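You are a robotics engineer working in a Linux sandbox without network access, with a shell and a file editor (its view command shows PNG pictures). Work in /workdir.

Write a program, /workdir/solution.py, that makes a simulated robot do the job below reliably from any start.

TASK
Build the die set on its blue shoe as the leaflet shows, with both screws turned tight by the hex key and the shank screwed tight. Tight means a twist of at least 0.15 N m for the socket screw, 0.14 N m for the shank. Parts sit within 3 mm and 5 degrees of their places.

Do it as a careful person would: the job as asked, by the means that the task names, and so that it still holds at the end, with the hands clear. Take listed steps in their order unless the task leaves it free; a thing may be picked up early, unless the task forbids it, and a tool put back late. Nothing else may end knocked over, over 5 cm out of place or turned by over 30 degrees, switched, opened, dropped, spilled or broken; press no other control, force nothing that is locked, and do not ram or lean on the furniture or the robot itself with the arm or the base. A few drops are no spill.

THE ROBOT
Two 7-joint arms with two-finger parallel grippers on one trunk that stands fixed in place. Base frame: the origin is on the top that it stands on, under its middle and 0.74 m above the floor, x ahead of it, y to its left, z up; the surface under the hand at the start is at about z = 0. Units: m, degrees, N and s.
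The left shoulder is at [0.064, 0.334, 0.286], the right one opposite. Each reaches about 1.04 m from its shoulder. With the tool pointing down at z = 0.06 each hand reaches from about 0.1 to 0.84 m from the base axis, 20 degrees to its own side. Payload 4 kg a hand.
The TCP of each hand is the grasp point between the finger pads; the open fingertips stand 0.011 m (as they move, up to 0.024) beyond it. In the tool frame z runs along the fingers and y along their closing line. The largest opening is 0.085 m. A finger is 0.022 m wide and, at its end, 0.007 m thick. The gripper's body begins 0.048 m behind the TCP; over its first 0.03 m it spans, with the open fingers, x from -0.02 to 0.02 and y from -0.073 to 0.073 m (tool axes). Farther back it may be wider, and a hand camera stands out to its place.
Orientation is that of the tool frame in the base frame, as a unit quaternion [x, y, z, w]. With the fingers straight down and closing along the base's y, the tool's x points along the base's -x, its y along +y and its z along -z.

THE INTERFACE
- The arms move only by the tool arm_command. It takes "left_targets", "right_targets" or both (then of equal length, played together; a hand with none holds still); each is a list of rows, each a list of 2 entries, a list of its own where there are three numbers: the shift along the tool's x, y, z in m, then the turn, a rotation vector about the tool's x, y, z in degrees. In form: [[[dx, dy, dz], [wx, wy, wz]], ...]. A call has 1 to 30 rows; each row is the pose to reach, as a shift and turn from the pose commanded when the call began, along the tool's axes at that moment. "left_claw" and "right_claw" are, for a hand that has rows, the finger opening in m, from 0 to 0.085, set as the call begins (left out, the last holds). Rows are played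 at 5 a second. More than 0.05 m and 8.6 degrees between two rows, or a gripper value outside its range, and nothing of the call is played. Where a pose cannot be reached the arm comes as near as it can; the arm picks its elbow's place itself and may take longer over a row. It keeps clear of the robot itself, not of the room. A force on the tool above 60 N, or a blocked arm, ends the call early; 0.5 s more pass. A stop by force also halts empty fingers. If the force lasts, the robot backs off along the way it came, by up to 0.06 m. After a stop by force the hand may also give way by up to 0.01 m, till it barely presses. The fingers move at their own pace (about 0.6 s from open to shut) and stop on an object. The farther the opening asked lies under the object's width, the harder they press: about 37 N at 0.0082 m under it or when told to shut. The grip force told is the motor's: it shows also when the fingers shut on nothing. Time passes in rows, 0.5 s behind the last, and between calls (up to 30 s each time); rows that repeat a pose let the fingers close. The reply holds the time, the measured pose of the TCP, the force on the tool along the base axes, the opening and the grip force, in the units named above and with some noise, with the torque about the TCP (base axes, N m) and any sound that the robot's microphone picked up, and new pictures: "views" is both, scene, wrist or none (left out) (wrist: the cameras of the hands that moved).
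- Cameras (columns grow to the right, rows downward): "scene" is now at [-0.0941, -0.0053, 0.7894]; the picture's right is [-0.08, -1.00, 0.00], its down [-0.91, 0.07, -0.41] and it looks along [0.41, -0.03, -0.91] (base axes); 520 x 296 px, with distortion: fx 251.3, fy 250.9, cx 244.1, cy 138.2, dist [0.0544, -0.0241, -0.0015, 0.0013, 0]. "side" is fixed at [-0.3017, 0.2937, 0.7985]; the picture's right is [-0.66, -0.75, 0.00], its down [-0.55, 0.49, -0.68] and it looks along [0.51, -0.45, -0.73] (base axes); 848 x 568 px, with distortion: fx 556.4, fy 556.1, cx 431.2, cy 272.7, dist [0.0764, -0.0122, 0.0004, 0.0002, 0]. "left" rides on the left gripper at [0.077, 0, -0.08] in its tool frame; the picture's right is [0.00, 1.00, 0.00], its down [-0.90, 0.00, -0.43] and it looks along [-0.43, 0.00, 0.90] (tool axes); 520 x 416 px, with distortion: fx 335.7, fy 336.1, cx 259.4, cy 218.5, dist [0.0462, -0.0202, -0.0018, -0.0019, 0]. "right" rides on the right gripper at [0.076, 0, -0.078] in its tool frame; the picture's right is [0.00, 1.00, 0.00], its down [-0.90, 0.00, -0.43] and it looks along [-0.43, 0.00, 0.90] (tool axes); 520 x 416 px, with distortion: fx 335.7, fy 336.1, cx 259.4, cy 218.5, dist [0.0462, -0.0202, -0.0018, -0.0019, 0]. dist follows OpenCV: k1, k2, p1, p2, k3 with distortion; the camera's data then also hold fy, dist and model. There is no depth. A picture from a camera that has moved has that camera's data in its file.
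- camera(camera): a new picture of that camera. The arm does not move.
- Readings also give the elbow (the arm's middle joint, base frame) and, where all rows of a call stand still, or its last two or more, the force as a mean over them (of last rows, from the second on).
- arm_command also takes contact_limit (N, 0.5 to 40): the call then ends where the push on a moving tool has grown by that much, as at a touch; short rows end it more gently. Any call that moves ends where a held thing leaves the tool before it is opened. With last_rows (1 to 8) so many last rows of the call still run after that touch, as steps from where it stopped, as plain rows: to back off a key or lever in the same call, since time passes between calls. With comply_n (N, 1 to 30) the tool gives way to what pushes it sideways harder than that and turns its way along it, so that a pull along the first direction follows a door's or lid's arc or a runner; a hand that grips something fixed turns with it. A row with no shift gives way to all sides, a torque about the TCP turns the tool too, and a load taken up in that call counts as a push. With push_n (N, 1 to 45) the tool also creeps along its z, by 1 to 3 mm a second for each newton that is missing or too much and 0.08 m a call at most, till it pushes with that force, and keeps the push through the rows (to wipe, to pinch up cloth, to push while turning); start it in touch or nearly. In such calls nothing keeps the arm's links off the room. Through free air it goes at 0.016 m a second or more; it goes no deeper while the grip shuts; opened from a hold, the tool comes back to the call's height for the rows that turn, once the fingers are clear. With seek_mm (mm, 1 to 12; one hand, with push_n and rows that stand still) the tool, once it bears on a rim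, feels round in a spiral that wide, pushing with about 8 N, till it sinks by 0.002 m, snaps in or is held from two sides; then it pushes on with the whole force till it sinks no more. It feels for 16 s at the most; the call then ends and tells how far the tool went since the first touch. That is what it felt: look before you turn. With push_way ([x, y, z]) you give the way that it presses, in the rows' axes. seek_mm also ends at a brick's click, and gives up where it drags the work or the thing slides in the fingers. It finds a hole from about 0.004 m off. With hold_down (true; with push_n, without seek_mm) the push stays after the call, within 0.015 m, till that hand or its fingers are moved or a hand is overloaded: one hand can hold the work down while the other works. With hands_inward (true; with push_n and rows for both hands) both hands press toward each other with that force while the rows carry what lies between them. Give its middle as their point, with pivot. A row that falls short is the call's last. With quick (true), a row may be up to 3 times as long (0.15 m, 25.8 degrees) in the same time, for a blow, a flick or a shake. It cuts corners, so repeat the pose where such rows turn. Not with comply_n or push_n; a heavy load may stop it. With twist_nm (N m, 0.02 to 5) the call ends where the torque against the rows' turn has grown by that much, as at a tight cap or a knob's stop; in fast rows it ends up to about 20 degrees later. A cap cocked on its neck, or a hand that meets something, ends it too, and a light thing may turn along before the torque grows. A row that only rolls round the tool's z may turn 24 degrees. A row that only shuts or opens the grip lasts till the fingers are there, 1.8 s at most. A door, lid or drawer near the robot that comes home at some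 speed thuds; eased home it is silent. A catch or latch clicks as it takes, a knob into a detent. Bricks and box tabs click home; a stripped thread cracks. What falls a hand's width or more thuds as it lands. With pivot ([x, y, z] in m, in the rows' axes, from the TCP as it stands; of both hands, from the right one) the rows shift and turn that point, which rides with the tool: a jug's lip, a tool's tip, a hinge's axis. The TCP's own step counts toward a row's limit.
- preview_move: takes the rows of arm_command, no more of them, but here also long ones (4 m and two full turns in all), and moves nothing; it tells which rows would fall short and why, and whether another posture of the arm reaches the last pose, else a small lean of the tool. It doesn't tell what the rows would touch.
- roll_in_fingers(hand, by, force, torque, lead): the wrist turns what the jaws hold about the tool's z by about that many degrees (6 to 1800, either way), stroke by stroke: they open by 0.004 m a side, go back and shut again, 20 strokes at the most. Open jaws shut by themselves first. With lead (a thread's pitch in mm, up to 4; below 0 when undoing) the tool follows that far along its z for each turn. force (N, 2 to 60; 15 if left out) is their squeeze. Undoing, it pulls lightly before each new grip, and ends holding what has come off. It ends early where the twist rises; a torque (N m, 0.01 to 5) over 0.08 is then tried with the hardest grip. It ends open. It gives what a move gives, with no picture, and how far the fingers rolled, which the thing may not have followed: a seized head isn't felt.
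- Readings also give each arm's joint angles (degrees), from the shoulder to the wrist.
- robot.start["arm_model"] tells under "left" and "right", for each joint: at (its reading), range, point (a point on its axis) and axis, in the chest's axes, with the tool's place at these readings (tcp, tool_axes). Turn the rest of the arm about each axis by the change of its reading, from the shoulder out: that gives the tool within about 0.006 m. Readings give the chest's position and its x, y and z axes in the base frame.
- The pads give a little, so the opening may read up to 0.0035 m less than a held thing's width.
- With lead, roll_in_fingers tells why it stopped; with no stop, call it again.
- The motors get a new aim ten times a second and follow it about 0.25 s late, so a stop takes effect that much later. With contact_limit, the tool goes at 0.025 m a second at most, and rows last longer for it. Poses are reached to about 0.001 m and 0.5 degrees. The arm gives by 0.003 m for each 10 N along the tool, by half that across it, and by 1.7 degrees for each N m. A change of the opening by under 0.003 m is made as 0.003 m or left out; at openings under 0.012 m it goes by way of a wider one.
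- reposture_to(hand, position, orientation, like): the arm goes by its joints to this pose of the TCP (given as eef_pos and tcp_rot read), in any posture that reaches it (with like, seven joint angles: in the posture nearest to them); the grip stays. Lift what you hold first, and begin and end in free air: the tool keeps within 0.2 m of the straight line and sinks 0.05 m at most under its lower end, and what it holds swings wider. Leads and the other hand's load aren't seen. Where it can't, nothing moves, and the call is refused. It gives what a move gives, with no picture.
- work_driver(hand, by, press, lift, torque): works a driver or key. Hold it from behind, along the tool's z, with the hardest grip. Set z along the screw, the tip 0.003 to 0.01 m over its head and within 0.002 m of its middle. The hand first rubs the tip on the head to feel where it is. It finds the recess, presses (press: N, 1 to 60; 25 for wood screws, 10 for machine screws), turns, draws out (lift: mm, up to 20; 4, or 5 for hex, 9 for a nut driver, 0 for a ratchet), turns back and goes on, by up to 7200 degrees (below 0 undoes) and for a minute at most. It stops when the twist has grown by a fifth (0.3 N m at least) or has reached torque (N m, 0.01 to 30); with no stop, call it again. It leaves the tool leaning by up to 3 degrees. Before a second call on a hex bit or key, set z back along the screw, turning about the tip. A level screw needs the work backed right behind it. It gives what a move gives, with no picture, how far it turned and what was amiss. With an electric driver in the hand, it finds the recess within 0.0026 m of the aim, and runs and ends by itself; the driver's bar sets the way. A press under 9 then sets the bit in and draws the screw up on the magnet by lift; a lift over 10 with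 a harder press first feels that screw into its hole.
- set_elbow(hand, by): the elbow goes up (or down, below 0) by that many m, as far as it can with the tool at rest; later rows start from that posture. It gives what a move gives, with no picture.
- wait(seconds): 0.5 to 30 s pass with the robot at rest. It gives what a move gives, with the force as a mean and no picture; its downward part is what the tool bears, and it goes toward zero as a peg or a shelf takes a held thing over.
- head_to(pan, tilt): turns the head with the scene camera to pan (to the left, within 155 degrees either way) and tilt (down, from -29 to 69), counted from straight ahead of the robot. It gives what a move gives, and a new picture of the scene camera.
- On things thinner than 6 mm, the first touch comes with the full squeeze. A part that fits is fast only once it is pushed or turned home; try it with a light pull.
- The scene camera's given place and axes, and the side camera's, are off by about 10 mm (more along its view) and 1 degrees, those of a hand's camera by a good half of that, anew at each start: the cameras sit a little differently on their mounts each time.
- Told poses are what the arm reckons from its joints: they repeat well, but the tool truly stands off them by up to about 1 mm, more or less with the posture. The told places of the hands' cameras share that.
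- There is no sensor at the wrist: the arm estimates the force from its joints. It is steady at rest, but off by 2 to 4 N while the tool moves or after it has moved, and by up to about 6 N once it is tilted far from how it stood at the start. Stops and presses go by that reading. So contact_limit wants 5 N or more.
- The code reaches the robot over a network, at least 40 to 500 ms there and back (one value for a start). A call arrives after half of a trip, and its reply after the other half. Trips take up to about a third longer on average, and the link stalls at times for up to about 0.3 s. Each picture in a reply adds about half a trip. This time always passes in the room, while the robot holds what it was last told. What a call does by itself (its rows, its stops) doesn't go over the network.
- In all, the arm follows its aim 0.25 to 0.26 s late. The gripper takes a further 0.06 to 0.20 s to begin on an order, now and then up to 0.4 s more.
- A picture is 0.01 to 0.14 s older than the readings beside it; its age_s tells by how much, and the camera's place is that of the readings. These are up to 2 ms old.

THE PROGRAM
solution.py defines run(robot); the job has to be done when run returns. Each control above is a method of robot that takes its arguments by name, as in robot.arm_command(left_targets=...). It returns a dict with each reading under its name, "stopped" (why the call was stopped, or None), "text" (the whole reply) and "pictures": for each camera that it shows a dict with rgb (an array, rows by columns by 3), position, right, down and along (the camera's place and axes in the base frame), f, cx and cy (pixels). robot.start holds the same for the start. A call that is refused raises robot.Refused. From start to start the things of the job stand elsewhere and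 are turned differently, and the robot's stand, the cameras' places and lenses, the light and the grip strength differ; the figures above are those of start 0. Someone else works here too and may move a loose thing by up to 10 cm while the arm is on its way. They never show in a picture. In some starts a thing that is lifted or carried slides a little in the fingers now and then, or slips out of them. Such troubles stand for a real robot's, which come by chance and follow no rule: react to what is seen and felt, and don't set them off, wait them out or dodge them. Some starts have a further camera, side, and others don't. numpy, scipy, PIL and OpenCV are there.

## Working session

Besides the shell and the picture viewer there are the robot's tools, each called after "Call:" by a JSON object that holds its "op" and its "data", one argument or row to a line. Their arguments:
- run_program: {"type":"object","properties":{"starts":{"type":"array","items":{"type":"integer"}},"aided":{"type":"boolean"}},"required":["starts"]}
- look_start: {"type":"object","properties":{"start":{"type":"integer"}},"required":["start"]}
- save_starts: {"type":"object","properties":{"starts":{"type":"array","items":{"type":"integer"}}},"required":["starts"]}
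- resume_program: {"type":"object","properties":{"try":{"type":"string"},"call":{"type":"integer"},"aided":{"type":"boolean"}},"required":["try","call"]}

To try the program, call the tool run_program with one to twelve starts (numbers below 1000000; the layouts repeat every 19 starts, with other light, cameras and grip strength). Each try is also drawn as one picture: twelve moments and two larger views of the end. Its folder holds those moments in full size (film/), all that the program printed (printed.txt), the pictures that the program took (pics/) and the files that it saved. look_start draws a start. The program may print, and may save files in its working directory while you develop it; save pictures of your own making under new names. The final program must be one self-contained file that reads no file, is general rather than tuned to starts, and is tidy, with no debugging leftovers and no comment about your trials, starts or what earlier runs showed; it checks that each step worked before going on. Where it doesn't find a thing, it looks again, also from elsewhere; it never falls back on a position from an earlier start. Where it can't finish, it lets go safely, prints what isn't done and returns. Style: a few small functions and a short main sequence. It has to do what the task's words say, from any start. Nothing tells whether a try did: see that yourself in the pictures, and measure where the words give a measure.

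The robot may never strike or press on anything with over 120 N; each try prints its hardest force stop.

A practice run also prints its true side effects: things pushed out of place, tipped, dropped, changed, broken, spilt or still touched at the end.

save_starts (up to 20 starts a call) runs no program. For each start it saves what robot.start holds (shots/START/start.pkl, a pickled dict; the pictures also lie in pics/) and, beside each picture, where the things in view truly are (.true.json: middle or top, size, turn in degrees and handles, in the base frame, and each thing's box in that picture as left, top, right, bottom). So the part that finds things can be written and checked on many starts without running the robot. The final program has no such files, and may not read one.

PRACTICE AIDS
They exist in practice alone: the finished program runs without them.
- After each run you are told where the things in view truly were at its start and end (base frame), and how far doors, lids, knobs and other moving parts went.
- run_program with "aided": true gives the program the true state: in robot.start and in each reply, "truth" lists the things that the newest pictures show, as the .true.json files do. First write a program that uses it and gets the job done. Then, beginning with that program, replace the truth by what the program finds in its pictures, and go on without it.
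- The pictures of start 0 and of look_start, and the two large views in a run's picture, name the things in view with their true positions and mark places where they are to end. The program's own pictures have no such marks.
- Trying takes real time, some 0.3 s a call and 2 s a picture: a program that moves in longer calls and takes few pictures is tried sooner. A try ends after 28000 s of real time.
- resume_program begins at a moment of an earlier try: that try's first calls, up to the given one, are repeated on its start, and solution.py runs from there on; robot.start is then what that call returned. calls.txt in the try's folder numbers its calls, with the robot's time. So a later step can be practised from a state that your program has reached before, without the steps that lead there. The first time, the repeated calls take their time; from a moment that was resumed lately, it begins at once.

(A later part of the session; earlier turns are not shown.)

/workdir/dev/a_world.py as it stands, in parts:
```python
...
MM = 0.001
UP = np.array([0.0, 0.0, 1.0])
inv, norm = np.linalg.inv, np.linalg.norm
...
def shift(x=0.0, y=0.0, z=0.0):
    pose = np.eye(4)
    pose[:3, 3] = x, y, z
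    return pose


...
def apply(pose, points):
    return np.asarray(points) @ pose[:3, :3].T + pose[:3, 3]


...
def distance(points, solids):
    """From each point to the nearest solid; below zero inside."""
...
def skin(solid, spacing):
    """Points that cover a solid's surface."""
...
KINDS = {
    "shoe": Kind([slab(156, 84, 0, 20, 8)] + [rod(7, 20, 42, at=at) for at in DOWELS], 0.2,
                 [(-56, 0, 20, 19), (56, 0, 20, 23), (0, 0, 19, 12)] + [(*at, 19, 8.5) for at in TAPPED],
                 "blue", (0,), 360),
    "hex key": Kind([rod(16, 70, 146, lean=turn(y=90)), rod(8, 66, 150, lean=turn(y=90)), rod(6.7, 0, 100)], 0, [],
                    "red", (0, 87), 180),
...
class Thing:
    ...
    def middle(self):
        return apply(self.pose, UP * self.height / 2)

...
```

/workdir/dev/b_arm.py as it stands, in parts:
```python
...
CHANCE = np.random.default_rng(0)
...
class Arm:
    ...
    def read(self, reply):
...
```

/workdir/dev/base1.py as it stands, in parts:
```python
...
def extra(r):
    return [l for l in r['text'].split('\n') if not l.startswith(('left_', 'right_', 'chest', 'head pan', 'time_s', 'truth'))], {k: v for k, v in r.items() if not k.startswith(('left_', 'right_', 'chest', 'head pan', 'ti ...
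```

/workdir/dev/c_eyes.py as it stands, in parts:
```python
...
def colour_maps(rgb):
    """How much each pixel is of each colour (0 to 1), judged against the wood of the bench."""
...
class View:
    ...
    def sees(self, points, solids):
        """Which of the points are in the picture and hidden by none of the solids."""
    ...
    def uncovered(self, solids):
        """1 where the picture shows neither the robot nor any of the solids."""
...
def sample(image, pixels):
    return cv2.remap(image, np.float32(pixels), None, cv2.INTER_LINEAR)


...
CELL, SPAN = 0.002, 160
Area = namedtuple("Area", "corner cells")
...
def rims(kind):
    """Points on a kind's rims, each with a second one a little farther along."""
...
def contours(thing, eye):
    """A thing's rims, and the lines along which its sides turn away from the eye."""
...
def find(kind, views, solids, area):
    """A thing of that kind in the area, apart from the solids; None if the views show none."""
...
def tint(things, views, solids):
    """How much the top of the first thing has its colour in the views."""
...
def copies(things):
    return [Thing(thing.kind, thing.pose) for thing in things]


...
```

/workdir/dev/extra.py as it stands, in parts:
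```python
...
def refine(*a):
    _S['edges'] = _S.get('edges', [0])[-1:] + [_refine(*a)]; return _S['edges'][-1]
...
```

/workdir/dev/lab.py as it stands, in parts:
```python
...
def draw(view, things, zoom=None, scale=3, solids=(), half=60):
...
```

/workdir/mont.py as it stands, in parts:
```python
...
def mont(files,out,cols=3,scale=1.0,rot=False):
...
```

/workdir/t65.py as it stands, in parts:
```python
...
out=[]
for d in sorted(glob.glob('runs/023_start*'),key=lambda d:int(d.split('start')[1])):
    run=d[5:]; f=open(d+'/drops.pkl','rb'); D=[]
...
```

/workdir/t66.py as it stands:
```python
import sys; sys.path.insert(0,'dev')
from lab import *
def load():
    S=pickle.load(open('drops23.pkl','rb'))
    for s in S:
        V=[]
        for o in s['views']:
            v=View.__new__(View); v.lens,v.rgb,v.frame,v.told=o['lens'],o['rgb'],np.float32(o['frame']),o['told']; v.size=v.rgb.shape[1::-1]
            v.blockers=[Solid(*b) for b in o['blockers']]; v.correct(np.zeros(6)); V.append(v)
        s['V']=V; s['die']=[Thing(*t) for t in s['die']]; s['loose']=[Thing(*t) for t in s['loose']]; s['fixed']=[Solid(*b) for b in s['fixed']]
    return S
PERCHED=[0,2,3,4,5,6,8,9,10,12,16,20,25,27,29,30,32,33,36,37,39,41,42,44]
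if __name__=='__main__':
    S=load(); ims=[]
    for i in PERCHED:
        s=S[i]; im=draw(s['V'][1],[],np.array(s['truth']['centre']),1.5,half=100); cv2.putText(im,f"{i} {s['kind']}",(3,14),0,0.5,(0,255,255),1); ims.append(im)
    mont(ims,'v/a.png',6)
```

View /workdir/v/a.png

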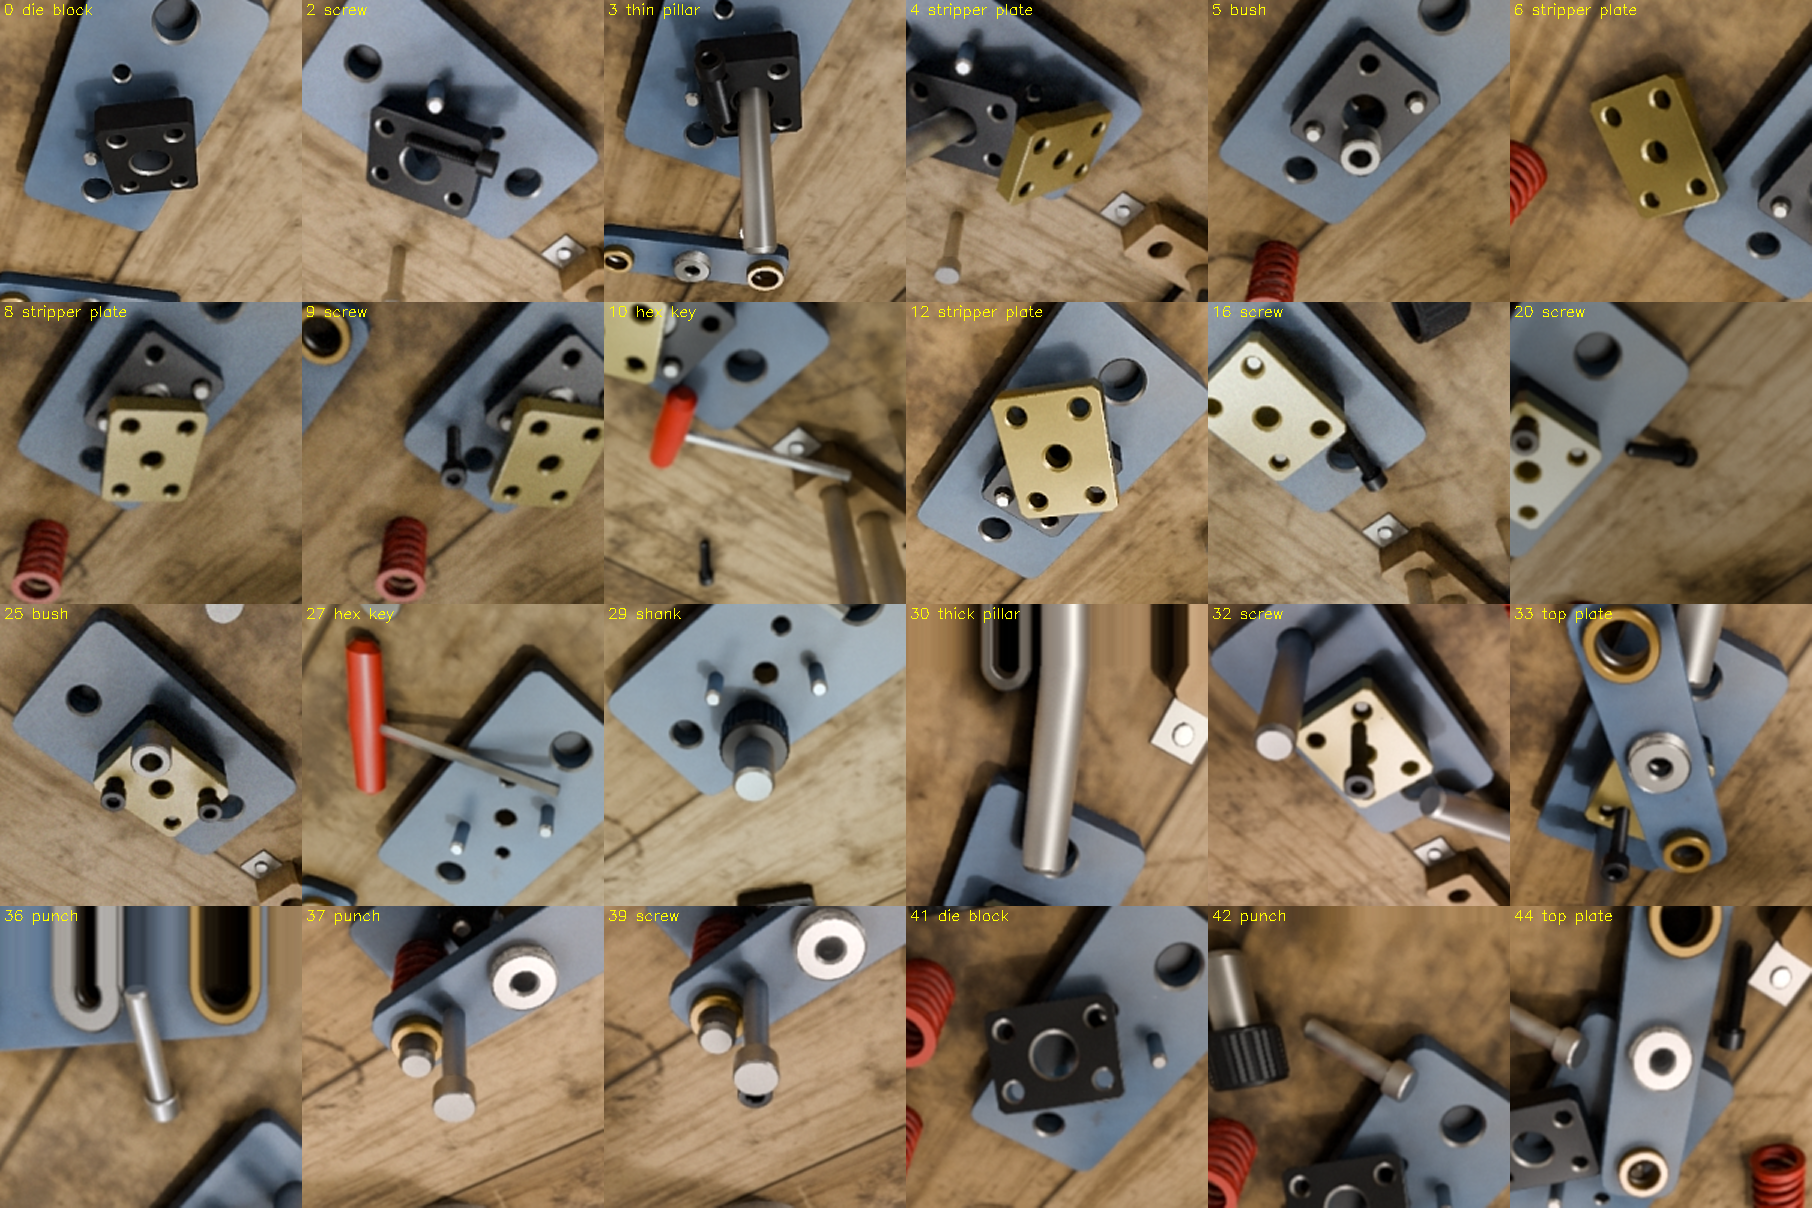

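```bash
cd /workdir; cat > dev/perch.py <<'E'
def outlines(kind, eyes, stride=1):
    """A kind's rims, and the lines along which its sides turn away from each of the eyes (all in its own frame)."""
    pairs = [np.broadcast_to(rims(kind)[::stride], (len(eyes), *rims(kind)[::stride].shape))]
    for frame, half, corner in KINDS[kind].solids:
        across = np.cross(UP, apply(inv(frame), eyes))[:, None, None]
        stops = np.linspace(-half[2], half[2], int(np.clip(half[2] / 0.0015, 3, 40)))[1:-1:stride, None] + [0, 1e-4]
        for way in (across, -across):
            edge = np.sign(way) * (half - corner) + way / np.maximum(norm(way, axis=-1, keepdims=True), 1e-9) * corner
            pairs.append(apply(frame, edge + stops[..., None] * UP))
    return np.concatenate(pairs, 1)


def strange_edges(view, things, solids):
    """How strong an edge the picture shows along each of eight directions, and where no known edge is to blame."""
    image = np.float32(view.rgb)
    tones = image @ np.float32([[1 / 3, 2, 0], [1 / 3, -2, -2], [1 / 3, 0, 2]]) / (cv2.blur(image.mean(-1), (13, 13)) + 25)[..., None]
    right, down = (cv2.Sobel(tones, -1, *order, scale=0.25) for order in ((1, 0), (0, 1)))
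    steps = np.dstack([norm(down * np.cos(angle) - right * np.sin(angle), axis=-1) for angle in np.float32(np.arange(8) * np.pi / 8)])
    mask = view.uncovered([])
    for thing in things:
        points = contours(thing, view.place)[:, 0]
        for spot in view.pixels(points[view.sees(points, solids)]):
            cv2.circle(mask, np.int32(np.rint(spot)).tolist(), RAD, 0, -1)
    steps = steps / (steps + 0.4)
    return steps - ALPHA * np.roll(steps, 4, -1), mask[..., None]


def band(steps, mask, blur):
    mean = cv2.GaussianBlur(steps * mask, (0, 0), 3 * blur + 3) / (cv2.GaussianBlur(mask, (0, 0), 3 * blur + 3)[..., None] + 0.01)
    return np.pad(cv2.GaussianBlur((steps - mean) * mask, (0, 0), blur)[1:-1, 1:-1], ((1, 1), (1, 1), (0, 0)))


def likeness(kind, poses, views, maps, stride):
    total = 0
    for view, edges in zip(views, maps):
        pairs = outlines(kind, inv(poses)[:, :3] @ [*view.place, 1], stride)
        projections = view.projection @ poses
        own = pairs.reshape(len(poses), -1, 3) @ projections[..., :3].transpose(0, 2, 1) + projections[:, None, :, 3]
        pixels = own[..., :2] / np.maximum(own[..., 2:], 0.01)
        spots, way = pixels[:, ::2], pixels[:, 1::2] - pixels[:, ::2]
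        spots = np.clip(np.rint(spots), 0, np.array(view.size) - 1).astype(int)
        total += edges[spots[..., 1], spots[..., 0], np.rint(np.arctan2(way[..., 1], way[..., 0]) * 8 / np.pi).astype(int) % 8].mean(1)
    return total / len(views)


def search(kind, views, things, solids, place, count=120000):
    shape, model = KINDS[kind], Thing(kind, np.eye(4))
    near = [solid for solid in solids if distance(place * [1, 1, 0], [solid]) < 0.2]
    cells = np.arange(-0.2, 0.2, CELL)
    grid = np.stack(np.meshgrid(cells + place[0], cells + place[1], np.arange(0, 0.13, CELL)), -1)
    terrain = np.float32((grid[..., 2] * (distance(grid, near) < 0.0005)).max(-1))
    body = np.concatenate([skin(solid, 0.01) for solid in shape.solids]) - model.middle
    body = body[::len(body) // 60 + 1]
    angles = CHANCE.normal((0, 0, 0), (999, 17, 12 * bool(shape.symmetry)), (count, 3))
    angles[:, 1] += CHANCE.choice([0, 90, 90, 90, 180] if len(shape.rests) > 1 else [0], count)
    turns = Rotation.from_euler("ZXZ" if 0 else "ZXY", angles, degrees=True)
    places = np.c_[CHANCE.normal(0, 0.05, (count, 2)), np.zeros(count)]
    points = body @ turns.as_matrix().transpose(0, 2, 1)
    for part in np.array_split(np.arange(count), 20):
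        places[part, 2] = (sample(terrain, (points[part] + places[part, None] + 0.2)[..., :2] / CELL) - points[part, :, 2]).max(1)
    places[:, :2] += place[:2]
    edges = [strange_edges(view, things, solids) for view in views]
    size = len(outlines(kind, UP[None])[0])
    for spread, keep, young in ROUNDS:
        poses = np.tile(np.eye(4), (len(places), 1, 1))
        poses[:, :3, :3], poses[:, :3, 3] = turns.as_matrix(), places - turns.apply(model.middle)
        maps = [band(*each, max(spread, 0.7)) for each in edges]
        scores = np.concatenate([likeness(kind, part, views, maps, size // (50 if len(poses) > 50000 else 120) + 1) for part in np.array_split(poses, len(poses) // 3000 + 1)])
        best = np.argsort(-scores)[:keep]
        pose, score = poses[best[0]], scores[best[0]]
        parents = np.repeat(best, young)
        noise = CHANCE.normal(0, spread, (len(parents), 6)) * (np.arange(len(parents)) % young > 0)[:, None]
        places = places[parents] + noise[:, :3] * 0.6 * MM
        turns = Rotation.from_rotvec(noise[:, 3:] * 0.6 * MM / norm(body, axis=1).max()) * turns[parents]
    return score, Thing(kind, pose)
RAD, ALPHA = 3, 0.5
ROUNDS = [(4, 600, 20), (3.5, 300, 30), (3, 150, 40), (2, 60, 60), (1.4, 20, 100), (1, 10, 100), (0.5, 5, 100), (0.3, 1, 1)]
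E
cat > t67.py <<'E'
from t66 import *
exec(open('dev/perch.py').read())
def trial(s,kind=None,views=None):
    things=[t for t in s['die']+s['loose'] if norm(t.middle[:2]-s['lost'][:2])<0.25]
    solids=s['fixed']+[x for t in things for x in t.solids]
    return search(kind or s['kind'],views or s['V'],things,solids,s['lost'])
if __name__=='__main__':
    S=load(); ims=[]; idx=[int(a) for a in sys.argv[2:]] or PERCHED
    for i in idx:
        s=S[i]; t0=time.time(); score,t=trial(s); tr=s['truth']
        print(i,s['kind'],f"{score:.3f} err {(t.middle-tr['centre'])*1000} tilt {np.degrees(np.arccos(t.pose[2,2])):.0f}/{tr['tilt']} {time.time()-t0:.0f}s",flush=True)
        im=draw(s['V'][1],[t],np.array(tr['centre']),1.5,half=100); cv2.putText(im,f"{i} {s['kind']} {score:.3f}",(3,14),0,0.5,(0,255,255),1); ims.append(im)
    mont(ims,f'v/{sys.argv[1]}.png',6)
E
export OMP_NUM_THREADS=1 OPENBLAS_NUM_THREADS=1; (timeout 560 python3 t67.py a 0 2 3 4 5 6 8 9 10 12 16 20 > pa.txt 2>&1 &); timeout 560 python3 t67.py b 25 27 29 30 32 33 36 37 39 41 42 44 > pb.txt 2>&1; sleep 15; cat pa.txt pb.txt
```

```text
0 die block 0.155 err [ 0.212  0.057 -0.349] tilt 20/20 11s
2 screw 0.068 err [-35.155  22.167 -22.487] tilt 81/70 11s
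3 thin pillar 0.108 err [-0.27   0.526 -0.293] tilt 143/37 12s
4 stripper plate 0.129 err [-1.004  0.545  0.609] tilt 41/41 10s
5 bush 0.110 err [-0.473 -1.095 -0.446] tilt 1/0 9s
6 stripper plate 0.181 err [-0.082 -0.308 -0.48 ] tilt 18/18 10s
8 stripper plate 0.117 err [-0.375  0.092 -0.446] tilt 10/10 11s
9 screw 0.095 err [-0.244 -0.665  1.348] tilt 1/0 10s
10 hex key 0.069 err [-35.826  33.247  43.97 ] tilt 157/93 13s
12 stripper plate 0.129 err [-0.541 -0.109 -0.062] tilt 10/10 9s
16 screw 0.071 err [-11.959 -10.488  17.289] tilt 143/86 10s
20 screw 0.122 err [-0.179 -0.026  0.05 ] tilt 113/115 10s
25 bush 0.121 err [ -47.341 -144.269  -45.505] tilt 131/0 10s
27 hex key 0.119 err [-0.83  -0.877  1.051] tilt 107/107 12s
29 shank 0.106 err [ 0.068  0.422 -0.877] tilt 1/0 10s
30 thick pillar 0.100 err [0.509 0.69  0.53 ] tilt 107/107 12s
32 screw 0.098 err [-0.445  0.452  2.513] tilt 2/0 10s
33 top plate 0.113 err [-0.209  0.52   1.542] tilt 0/0 11s
36 punch 0.066 err [-32.858 -11.131 -11.595] tilt 67/107 10s
37 punch 0.077 err [ 0.179 -0.771 -0.227] tilt 0/0 11s
39 screw 0.069 err [-0.082 -1.093  8.563] tilt 4/1 10s
41 die block 0.129 err [-0.093 -0.104 -1.366] tilt 32/32 11s
42 punch 0.069 err [-7.726 -1.721  5.647] tilt 57/60 10s
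44 top plate 0.121 err [0.519 0.345 0.927] tilt 13/13 10s
```

```bash
cd /workdir; python3 - <<'E'
s=open('dev/perch.py').read()
s=s.replace("place, count=120000):","place, count=120000, oracle=None):").replace("    edges = [strange_edges","    if oracle is not None: places[:] = oracle\n    edges = [strange_edges")
s=s.replace("        places = places[parents] + noise[:, :3] * 0.6 * MM\n","        places = places[parents] + noise[:, :3] * 0.6 * MM\n        if oracle is not None: places = np.clip(places, np.array(oracle) - 0.0015, np.array(oracle) + 0.0015)\n")
open('dev/perch.py','w').write(s)
E
cat > t68.py <<'E'
from t67 import *
S=load(); out={}
for i,s in enumerate(S):
    things=[t for t in s['die']+s['loose'] if norm(t.middle[:2]-s['lost'][:2])<0.25]; solids=s['fixed']+[x for t in things for x in t.solids]
    score,t=search(s['kind'],s['V'],things,solids,s['lost'],8000,s['truth']['centre']); out[i]=t.pose
    print(i,s['run'],s['kind'],f"{score:.3f} tilt {np.degrees(np.arccos(t.pose[2,2])):.0f}/{s['truth']['tilt']}",flush=True)
pickle.dump(out,open('drops23_true.pkl','wb'))
E
export OMP_NUM_THREADS=1 OPENBLAS_NUM_THREADS=1; timeout 560 python3 t68.py | paste - - | column -t -s$'\t'
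```

```text
bash: column: command not found
```

```bash
cd /workdir; export OMP_NUM_THREADS=1 OPENBLAS_NUM_THREADS=1; timeout 560 python3 t68.py | sed 's/023_start//' | paste - - -
```

```text
0 0 die block 0.155 tilt 20/20	1 0 bush 0.173 tilt 2/0	2 0 screw 0.065 tilt 89/70
3 0 thin pillar 0.108 tilt 143/37	4 0 stripper plate 0.128 tilt 41/41	5 2 bush 0.111 tilt 1/0
6 2 stripper plate 0.183 tilt 18/18	7 2 punch 0.124 tilt 179/180	8 3 stripper plate 0.117 tilt 9/10
9 3 screw 0.096 tilt 0/0	10 3 hex key 0.095 tilt 93/93	11 3 shank 0.100 tilt 105/105
12 4 stripper plate 0.128 tilt 10/10	13 4 thick pillar 0.110 tilt 91/90	14 4 screw 0.108 tilt 82/86
15 4 bush 0.135 tilt 85/90	16 5 screw 0.065 tilt 87/86	17 5 screw 0.121 tilt 84/86
18 5 thin pillar 0.089 tilt 90/90	19 6 hex key 0.097 tilt 86/87	20 6 screw 0.120 tilt 113/115
21 6 thick pillar 0.113 tilt 91/90	22 6 punch 0.084 tilt 91/90	23 7 hex key 0.049 tilt 143/143
24 7 thin pillar 0.068 tilt 90/90	25 7 bush 0.091 tilt 2/0	26 7 spring 0.092 tilt 91/90
27 8 hex key 0.117 tilt 107/107	28 8 thick pillar 0.106 tilt 90/90	29 8 shank 0.106 tilt 1/0
30 9 thick pillar 0.102 tilt 107/107	31 9 spring 0.176 tilt 90/90	32 9 screw 0.100 tilt 1/0
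33 9 top plate 0.114 tilt 1/0	34 10 spring 0.131 tilt 91/90	35 10 top plate 0.101 tilt 1/0
36 10 punch 0.109 tilt 107/107	37 11 punch 0.078 tilt 1/0	38 11 shank 0.115 tilt 179/180
39 11 screw 0.063 tilt 1/1	40 11 bush 0.070 tilt 8/0	41 12 die block 0.126 tilt 32/32
42 12 punch 0.080 tilt 59/60	43 12 spring 0.143 tilt 92/90	44 12 top plate 0.120 tilt 13/13
```

```bash
cd /workdir; cat > t69.py <<'E'
from t66 import *
exec(open('dev/perch.py').read())
S=load(); TRUE=pickle.load(open('drops23_true.pkl','rb'))
def known(i):
    s=S[i]; extra=[]
    for j in range(i):
        if S[j]['run']==s['run']:
            t=Thing(S[j]['kind'],TRUE[j])
            if not any(norm(t.middle-u.middle)<0.01 for u in s['loose']): extra.append(t)
    return [t for t in s['die']+s['loose']+extra if norm(t.middle[:2]-s['lost'][:2])<0.25]
def one(i,negative=False,**k):
    s=S[i]; things=known(i)+[Thing(s['kind'],TRUE[i])]*negative
    return search(s['kind'],s['V'],things,s['fixed']+[x for t in things for x in t.solids],s['lost'],**k)
if __name__=='__main__':
    ims=[]; idx=[int(a) for a in sys.argv[3:]] or PERCHED; exec(sys.argv[2]); neg=globals().get('NEG',False)
    for i in idx:
        s=S[i]; t0=time.time(); score,t=one(i,neg); tr=s['truth']; e=norm(t.middle-tr['centre'])*1000
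        print(i,s['kind'][:7],f"{score:.3f}",f"err {e:.0f}" if e>3 else 'ok',flush=True)
        if e>3:
          for v in s['V'][:3]: im=draw(v,[t],t.middle,1.5,half=100); cv2.putText(im,f"{i} {s['kind']} {score:.3f}",(3,14),0,0.5,(0,255,255),1); ims.append(im)
    if ims: mont(ims,f'v/{sys.argv[1]}.png',6)
E
export OMP_NUM_THREADS=1 OPENBLAS_NUM_THREADS=1; timeout 560 python3 t69.py a "" > pa.txt 2>&1 & timeout 560 python3 t69.py b "NEG=True" > pb.txt 2>&1; wait; paste pa.txt pb.txt
```

```text
0 die blo 0.155 ok	0 die blo 0.045 err 172
2 screw 0.074 err 141	2 screw 0.076 err 142
3 thin pi 0.047 err 25	3 thin pi 0.044 err 160
4 strippe 0.116 ok	4 strippe 0.042 err 132
5 bush 0.110 ok	5 bush 0.097 err 130
6 strippe 0.183 ok	6 strippe 0.060 err 267
8 strippe 0.117 ok	8 strippe 0.057 err 184
9 screw 0.094 ok	9 screw 0.047 err 85
10 hex key 0.071 err 51	10 hex key 0.039 err 122
12 strippe 0.129 ok	12 strippe 0.057 err 199
16 screw 0.071 err 23	16 screw 0.063 err 86
20 screw 0.121 ok	20 screw 0.063 err 97
25 bush 0.090 ok	25 bush 0.131 err 165
27 hex key 0.117 ok	27 hex key 0.030 err 4
29 shank 0.106 ok	29 shank 0.040 err 101
30 thick p 0.102 ok	30 thick p 0.077 err 37
32 screw 0.099 ok	32 screw 0.062 err 130
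33 top pla 0.109 ok	33 top pla 0.024 err 84
36 punch 0.102 ok	36 punch 0.088 err 143
37 punch 0.077 ok	37 punch 0.057 err 105
39 screw 0.077 err 17	39 screw 0.047 err 156
41 die blo 0.127 ok	41 die blo 0.061 err 132
42 punch 0.080 ok	42 punch 0.067 err 104
44 top pla 0.116 ok	44 top pla 0.021 err 21
```

View /workdir/v/a.png

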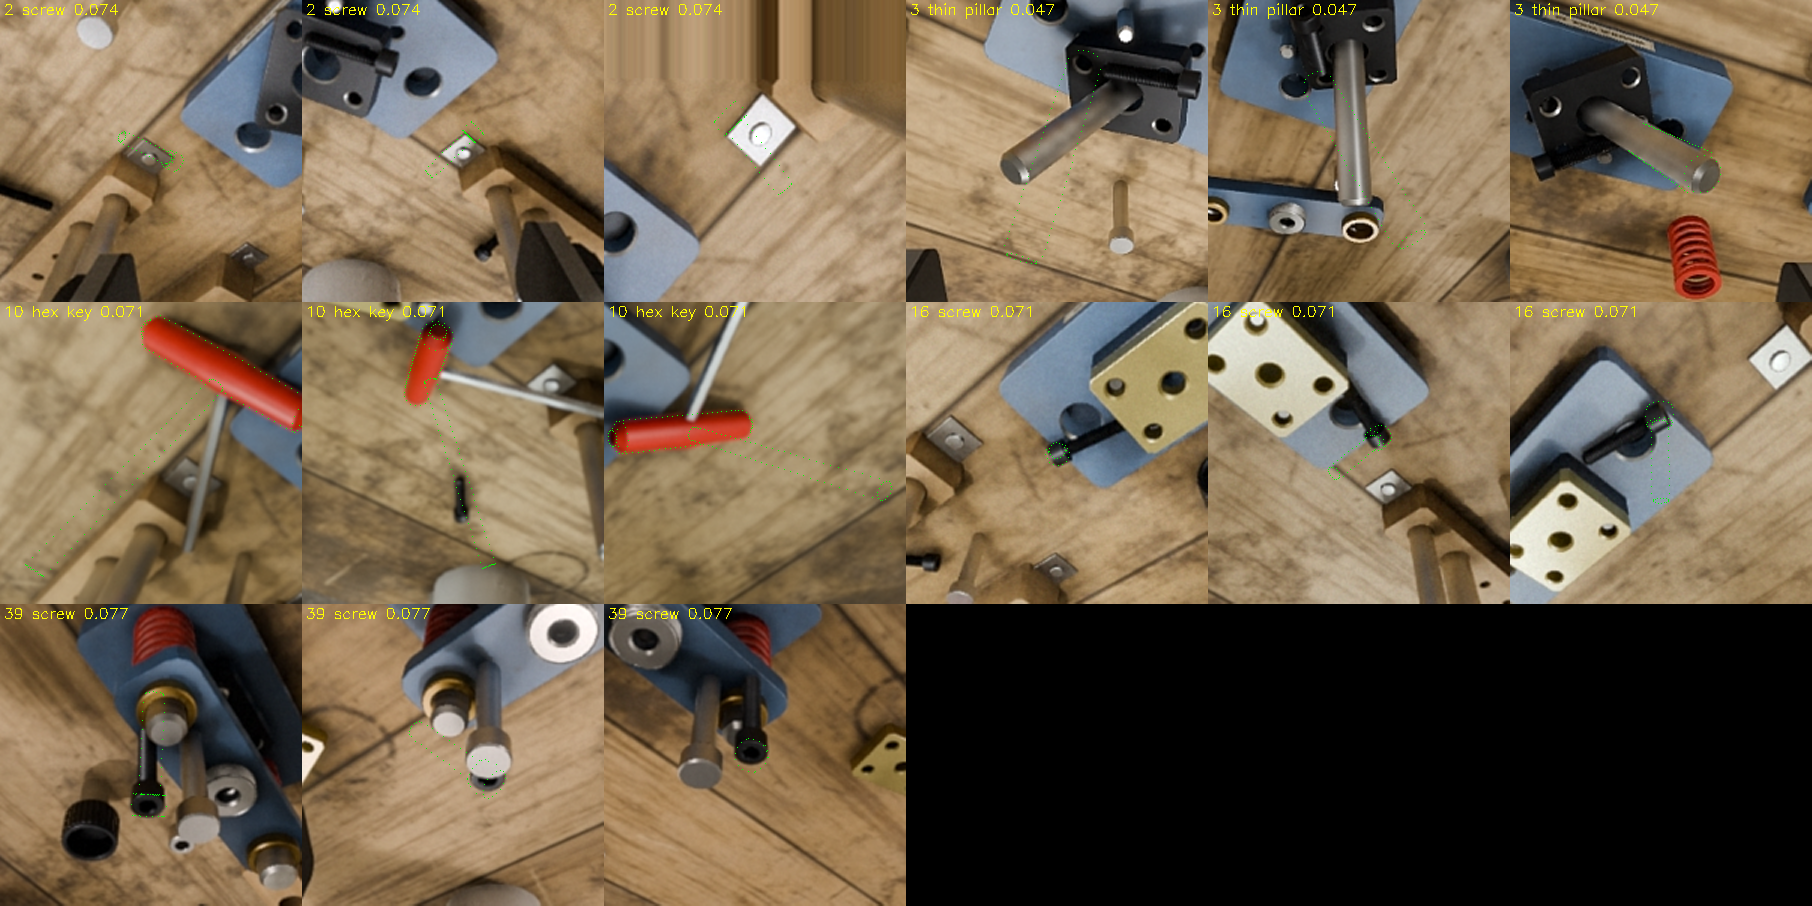

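```bash
cd /workdir; cat > dev/perch.py <<'E'
def outlines(kind, eyes, stride=1):
    """A kind's rims, and the lines along which its sides turn away from each of the eyes (all in its own frame)."""
    rim = rims(kind)[::stride * RIM]
    pairs = [np.broadcast_to(rim, (len(eyes), *rim.shape))]
    for frame, half, corner in KINDS[kind].solids:
        across = np.cross(UP, apply(inv(frame), eyes))[:, None, None]
        stops = np.linspace(-half[2], half[2], int(np.clip(half[2] / 0.0015, 3, 40)))[1:-1:stride, None] + [0, 1e-4]
        for way in (across, -across):
            edge = np.sign(way) * (half - corner) + way / np.maximum(norm(way, axis=-1, keepdims=True), 1e-9) * corner
            pairs.append(apply(frame, edge + stops[..., None] * UP))
    return np.concatenate(pairs, 1)


def strange_edges(view, things, solids):
    """How strong an edge the picture shows along each of eight directions, and where no known edge is to blame."""
    image = np.float32(view.rgb)
    tones = image @ np.float32([[1 / 3, 2, 0], [1 / 3, -2, -2], [1 / 3, 0, 2]]) / (cv2.blur(image.mean(-1), (13, 13)) + 25)[..., None]
    right, down = (cv2.Sobel(tones, -1, *order, scale=0.25) for order in ((1, 0), (0, 1)))
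    steps = np.dstack([norm(down * np.cos(angle) - right * np.sin(angle), axis=-1) for angle in np.float32(np.arange(8) * np.pi / 8)])
    mask = view.uncovered([])
    for thing in things:
        points = contours(thing, view.place)[:, 0]
        for spot in view.pixels(points[view.sees(points, solids)]):
            cv2.circle(mask, np.int32(np.rint(spot)).tolist(), RAD, 0, -1)
    steps = steps / (steps + SAT)
    return steps - ALPHA * np.roll(steps, 4, -1), mask[..., None]


def band(steps, mask, blur):
    mean = cv2.GaussianBlur(steps * mask, (0, 0), 3 * blur + 3) / (cv2.GaussianBlur(mask, (0, 0), 3 * blur + 3)[..., None] + 0.01)
    return np.pad(cv2.GaussianBlur((steps - mean) * mask, (0, 0), blur)[1:-1, 1:-1], ((1, 1), (1, 1), (0, 0)))


def likeness(kind, poses, views, maps, stride):
    each = []
    for view, edges in zip(views, maps):
        pairs = outlines(kind, inv(poses)[:, :3] @ [*view.place, 1], stride)
        projections = view.projection @ poses
        def pixels(points):
            own = points @ projections[..., :3].transpose(0, 2, 1) + projections[:, None, :, 3]
            return own[..., :2] / np.maximum(own[..., 2:], 0.01)
        spots, ahead = pixels(pairs[:, :, 0]), pixels(pairs[:, :, 1])
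        way = ahead - spots
        spots = np.clip(np.rint(spots), 0, np.array(view.size) - 1).astype(int)
        score = edges[spots[..., 1], spots[..., 0], np.rint(np.arctan2(way[..., 1], way[..., 0]) * 8 / np.pi).astype(int) % 8].mean(1)
        colour = KINDS[kind].colour
        if TINT.get(colour):
            if not hasattr(view, 'colours'): view.colours = colour_maps(view.rgb)
            core = np.concatenate([skin(solid._replace(half=solid.half * 0.6, corner=solid.corner * 0.6), 0.01) for solid in KINDS[kind].solids])
            score = score * (1 - TINT[colour] + TINT[colour] * sample(view.colours[colour], pixels(core[::len(core) // 20 + 1])).mean(1))
        each.append(score)
    return (1 - WORST) * np.mean(each, 0) + WORST * np.min(each, 0)


def search(kind, views, things, solids, place, oracle=None):
    count = COUNT
    shape, model = KINDS[kind], Thing(kind, np.eye(4))
    near = [solid for solid in solids if distance(place * [1, 1, 0], [solid]) < 0.2]
    cells = np.arange(-0.2, 0.2, CELL)
    grid = np.stack(np.meshgrid(cells + place[0], cells + place[1], np.arange(0, 0.13, CELL)), -1)
    terrain = np.float32((grid[..., 2] * (distance(grid, near) < 0.0005)).max(-1))
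    body = np.concatenate([skin(solid, 0.01) for solid in shape.solids]) - model.middle
    body = body[::len(body) // 60 + 1]
    angles = CHANCE.normal((0, 0, 0), (999, 17, 12 * bool(shape.symmetry)), (count, 3))
    angles[:, 1] += CHANCE.choice([0, 90, 90, 90, 180] if len(shape.rests) > 1 else [0], count)
    turns = Rotation.from_euler("ZXZ" if 0 else "ZXY", angles, degrees=True)
    places = np.c_[CHANCE.normal(0, 0.05, (count, 2)), np.zeros(count)]
    points = body @ turns.as_matrix().transpose(0, 2, 1)
    for part in np.array_split(np.arange(count), 20):
        places[part, 2] = (sample(terrain, (points[part] + places[part, None] + 0.2)[..., :2] / CELL) - points[part, :, 2]).max(1)
    places[:, :2] += place[:2]
    edges = [strange_edges(view, things, solids) for view in views]
    size = len(outlines(kind, UP[None])[0])
    for spread, keep, young in ROUNDS:
        poses = np.tile(np.eye(4), (len(places), 1, 1))
        poses[:, :3, :3], poses[:, :3, 3] = turns.as_matrix(), places - turns.apply(model.middle)
        maps = [band(*each, max(spread, 0.7)) for each in edges]
        scores = np.concatenate([likeness(kind, part, views, maps, size // (50 if len(poses) > 50000 else 120) + 1) for part in np.array_split(poses, len(poses) // 3000 + 1)])
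        best = np.argsort(-scores)
        if NICHE:
            best = best[np.sort(np.unique(np.c_[places[best] // NICHE, poses[best, 2, 2] // 0.7], axis=0, return_index=True)[1])]
        best = best[:keep]
        pose, score = poses[best[0]], scores[best[0]]
        parents = np.repeat(best, young)
        noise = CHANCE.normal(0, spread, (len(parents), 6)) * (np.arange(len(parents)) % young > 0)[:, None]
        places = places[parents] + noise[:, :3] * 0.6 * MM
        turns = Rotation.from_rotvec(noise[:, 3:] * 0.6 * MM / norm(body, axis=1).max()) * turns[parents]
    return score, Thing(kind, pose)
RAD, ALPHA, RIM, SAT, WORST, COUNT, NICHE = 3, 0.5, 3, 0.4, 0.0, 120000, 0
TINT = {'dark': 0.7, 'red': 0.5, 'brass': 0.5}
ROUNDS = [(4, 600, 20), (3.5, 300, 30), (3, 150, 40), (2, 60, 60), (1.4, 20, 100), (1, 10, 100), (0.5, 5, 100), (0.3, 1, 1)]
E
cat > t70.py <<'E'
from t69 import *
import t69
for setting in sys.argv[1:]:
    exec(open('dev/perch.py').read(),t69.__dict__); exec(setting,t69.__dict__); res=[]; t0=time.time()
    for i in [2,3,5,9,10,16,20,25,30,36,37,39,42]:
        score,t=t69.one(i); e=norm(t.middle-S[i]['truth']['centre'])*1000; res.append(f"{i}:{score*1000:.0f}"+(f"(E{e:.0f})" if e>3.5 else ''))
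    print(setting,f'{time.time()-t0:.0f}s',' '.join(res),flush=True)
E
export OMP_NUM_THREADS=1 OPENBLAS_NUM_THREADS=1; timeout 570 python3 t70.py "RIM=3" "NICHE=0.004" "RIM=2;NICHE=0.004" > pa.txt 2>&1 & timeout 570 python3 t70.py "WORST=0.4" "WORST=0.4;NICHE=0.004" "ALPHA=1;NICHE=0.004" > pb.txt 2>&1; wait; cat pa.txt pb.txt
```

```text
RIM=3 131s 2:42 3:93(E16) 5:109 9:74 10:56 16:62 20:100 25:111(E155) 30:110 36:98 37:87 39:54(E17) 42:99
NICHE=0.004 144s 2:45(E18) 3:87(E20) 5:118(E145) 9:72 10:63 16:62 20:94 25:131(E166) 30:109 36:96 37:86 39:54(E16) 42:97
RIM=2;NICHE=0.004 136s 2:42(E33) 3:82(E20) 5:106 9:65 10:55 16:59 20:92 25:118(E156) 30:107 36:98 37:82 39:56(E131) 42:90
WORST=0.4 131s 2:36(E9) 3:85(E20) 5:103 9:67 10:50 16:58 20:93 25:104 30:108 36:89 37:84 39:34(E8) 42:92
WORST=0.4;NICHE=0.004 143s 2:36 3:82(E29) 5:98 9:67 10:58(E5) 16:55 20:89 25:111(E157) 30:102 36:90 37:79 39:34(E16) 42:90
ALPHA=1;NICHE=0.004 137s 2:42(E18) 3:84(E19) 5:118 9:70 10:52 16:57 20:94 25:122(E156) 30:104 36:98 37:83 39:66(E145) 42:91
```

```bash
cd /workdir; sed -i 's/^RAD, ALPHA.*/RAD, ALPHA, RIM, SAT, WORST, COUNT, NICHE = 3, 0.5, 3, 0.4, 0.3, 120000, 0/; s/    mask = view.uncovered(\[\])/    mask = view.uncovered(FIXED)/' dev/perch.py; cat > t71.py <<'E'
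from t69 import *
import t69
KINDS['shank']=KINDS['shank']._replace(rests=(0,106,91,180))
for i in range(int(sys.argv[1]),45,2):
    s=S[i]; t69.FIXED=s['fixed'][:3]+s['fixed'][6:]; row=f"{i} {s['kind'][:7]:7} {'P' if i in PERCHED else ' '}"
    for v in s['V']: v.colours=colour_maps(v.rgb)
    area=Area(shift(*s['lost'][:2]-0.25),(250,250))
    for neg in (False,True):
        things=known(i)+[Thing(s['kind'],TRUE[i])]*neg; solids=s['fixed']+[x for t in things for x in t.solids]
        f=find(s['kind'],s['V'],solids,area); score,t=one(i,neg)
        def d(t):
            if not t: return '      -     '
            e=norm(t.middle-s['truth']['centre'])*1000
            return f"p{refine(copies([t]),s['V'],solids,0.001,1)*100:3.0f} t{tint([t],s['V'],solids)*10:2.0f} e{e:3.0f}"
        row+=f" | find {d(f)}  search {score*1000:3.0f} {d(t)}"
    print(row,flush=True)
E
export OMP_NUM_THREADS=1 OPENBLAS_NUM_THREADS=1; timeout 575 python3 t71.py 0 > pa.txt 2>&1 & timeout 575 python3 t71.py 1 > pb.txt 2>&1; wait; cat pa.txt pb.txt | sort -n
```

```text
0 die blo P | find       -       search 154 p 42 t 9 e  0 | find       -       search  30 p  7 t 0 e110
1 bush      | find p 30 t 7 e  0  search 171 p 30 t 7 e  1 | find       -       search  64 p 13 t 3 e 22
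2 screw   P | find       -       search  36 p 19 t 4 e  8 | find       -       search  35 p 11 t 3 e 34
3 thin pi P | find p 13 t 6 e 28  search  87 p 27 t 0 e 16 | find       -       search  47 p 15 t 3 e 93
4 strippe P | find       -       search 100 p 35 t 8 e  1 | find       -       search  18 p  8 t 1 e 86
5 bush    P | find p 20 t 4 e219  search 106 p 35 t10 e  1 | find p 20 t 4 e219  search  61 p 12 t 0 e115
6 strippe P | find p 14 t 9 e 12  search 171 p 36 t 7 e  0 | find       -       search  23 p 10 t 4 e 36
7 punch     | find p 24 t 5 e  1  search 118 p 24 t 5 e  1 | find p 16 t 0 e125  search  47 p 17 t 8 e134
8 strippe P | find       -       search 110 p 32 t 7 e  0 | find       -       search  16 p 11 t 0 e183
9 screw   P | find p 28 t 0 e286  search  69 p 23 t 3 e  1 | find p 28 t 0 e286  search  31 p 11 t 5 e 97
10 hex key P | find       -       search  46 p 18 t 9 e 61 | find       -       search  19 p 13 t 0 e119
11 shank     | find p 18 t 9 e 27  search  52 p 16 t 6 e 22 | find       -       search  36 p  8 t 3 e 55
12 strippe P | find       -       search 122 p 40 t 7 e  1 | find       -       search  22 p 19 t 6 e  5
13 thick p   | find p 28 t 9 e  1  search 109 p 28 t 9 e  2 | find       -       search  50 p 13 t 0 e190
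14 screw     | find p 32 t 4 e  1  search  68 p 32 t 4 e  1 | find       -       search  35 p  9 t 6 e 52
15 bush      | find p 33 t 5 e154  search 144 p 25 t 8 e  1 | find p 33 t 5 e154  search  66 p 21 t 0 e148
16 screw   P | find       -       search  58 p 28 t 2 e  0 | find       -       search  32 p 10 t 3 e113
17 screw     | find p 26 t 2 e  1  search  82 p 27 t 3 e  1 | find       -       search  44 p 21 t 0 e 60
18 thin pi   | find p 19 t 8 e  1  search  72 p 16 t 0 e201 | find       -       search  72 p 15 t 1 e201
19 hex key   | find p 32 t10 e  1  search  74 p 32 t10 e  3 | find       -       search  31 p 17 t 7 e  5
20 screw   P | find p 19 t 3 e  9  search  96 p 24 t 4 e  0 | find       -       search  30 p  8 t 2 e114
21 thick p   | find p 21 t 8 e  0  search 103 p 19 t 7 e  2 | find       -       search  54 p 12 t 0 e 73
22 punch     | find p 17 t 8 e  1  search  71 p 13 t 0 e233 | find       -       search  68 p 14 t 0 e232
23 hex key   | find p 28 t10 e 46  search  19 p  7 t 3 e314 | find       -       search  21 p  7 t 3 e310
24 thin pi   | find p 15 t 9 e  1  search  66 p 14 t 0 e 66 | find       -       search  63 p 13 t 0 e 67
25 bush    P | find       -       search 107 p 28 t 8 e  1 | find       -       search  58 p 17 t 0 e 82
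26 spring    | find p 30 t10 e  1  search  53 p 20 t 8 e 23 | find       -       search  23 p 10 t 0 e284
27 hex key P | find p 29 t10 e 17  search  87 p 28 t10 e  2 | find       -       search  30 p 14 t 8 e  5
28 thick p   | find p 19 t 9 e  1  search 104 p 19 t 9 e  1 | find p 19 t 8 e296  search  72 p 15 t10 e 88
29 shank   P | find       -       search 118 p 29 t 9 e  1 | find       -       search  45 p 14 t 0 e116
30 thick p P | find       -       search 108 p 24 t10 e  1 | find       -       search  60 p 14 t 0 e236
31 spring    | find p 29 t10 e  1  search 175 p 29 t10 e  1 | find       -       search  36 p  8 t 3 e 32
32 screw   P | find       -       search  62 p 29 t 2 e  3 | find       -       search  41 p 14 t 4 e 72
33 top pla P | find       -       search 109 p 27 t 6 e  2 | find       -       search  20 p  9 t 0 e 48
34 spring    | find p 18 t 6 e 24  search  65 p 15 t 5 e 22 | find       -       search  20 p 11 t 1 e215
35 top pla   | find p 24 t 6 e  1  search  53 p 20 t 6 e  2 | find       -       search  19 p  6 t 1 e181
36 punch   P | find       -       search  92 p 20 t 9 e  2 | find       -       search  49 p 10 t 5 e 49
37 punch   P | find p 24 t 0 e294  search  84 p 28 t 6 e  1 | find p 24 t 0 e294  search  49 p 11 t 0 e159
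38 shank     | find p 36 t 8 e  1  search 112 p 36 t 8 e  1 | find       -       search  46 p 13 t 6 e 64
39 screw   P | find       -       search  39 p 15 t 0 e 17 | find       -       search  22 p  8 t 0 e 99
40 bush      | find p 26 t 8 e  2  search  83 p 17 t 0 e244 | find       -       search  84 p 17 t 0 e244
41 die blo P | find       -       search 130 p 34 t10 e  1 | find       -       search  42 p 12 t 0 e123
42 punch   P | find p 23 t10 e293  search  92 p 23 t 9 e  1 | find p 23 t10 e293  search  50 p 11 t 0 e200
43 spring    | find p 26 t10 e  1  search 122 p 25 t 9 e  1 | find       -       search  26 p  6 t 1 e 38
44 top pla P | find       -       search 111 p 27 t 7 e  1 | find       -       search  21 p  7 t 1 e 57
```

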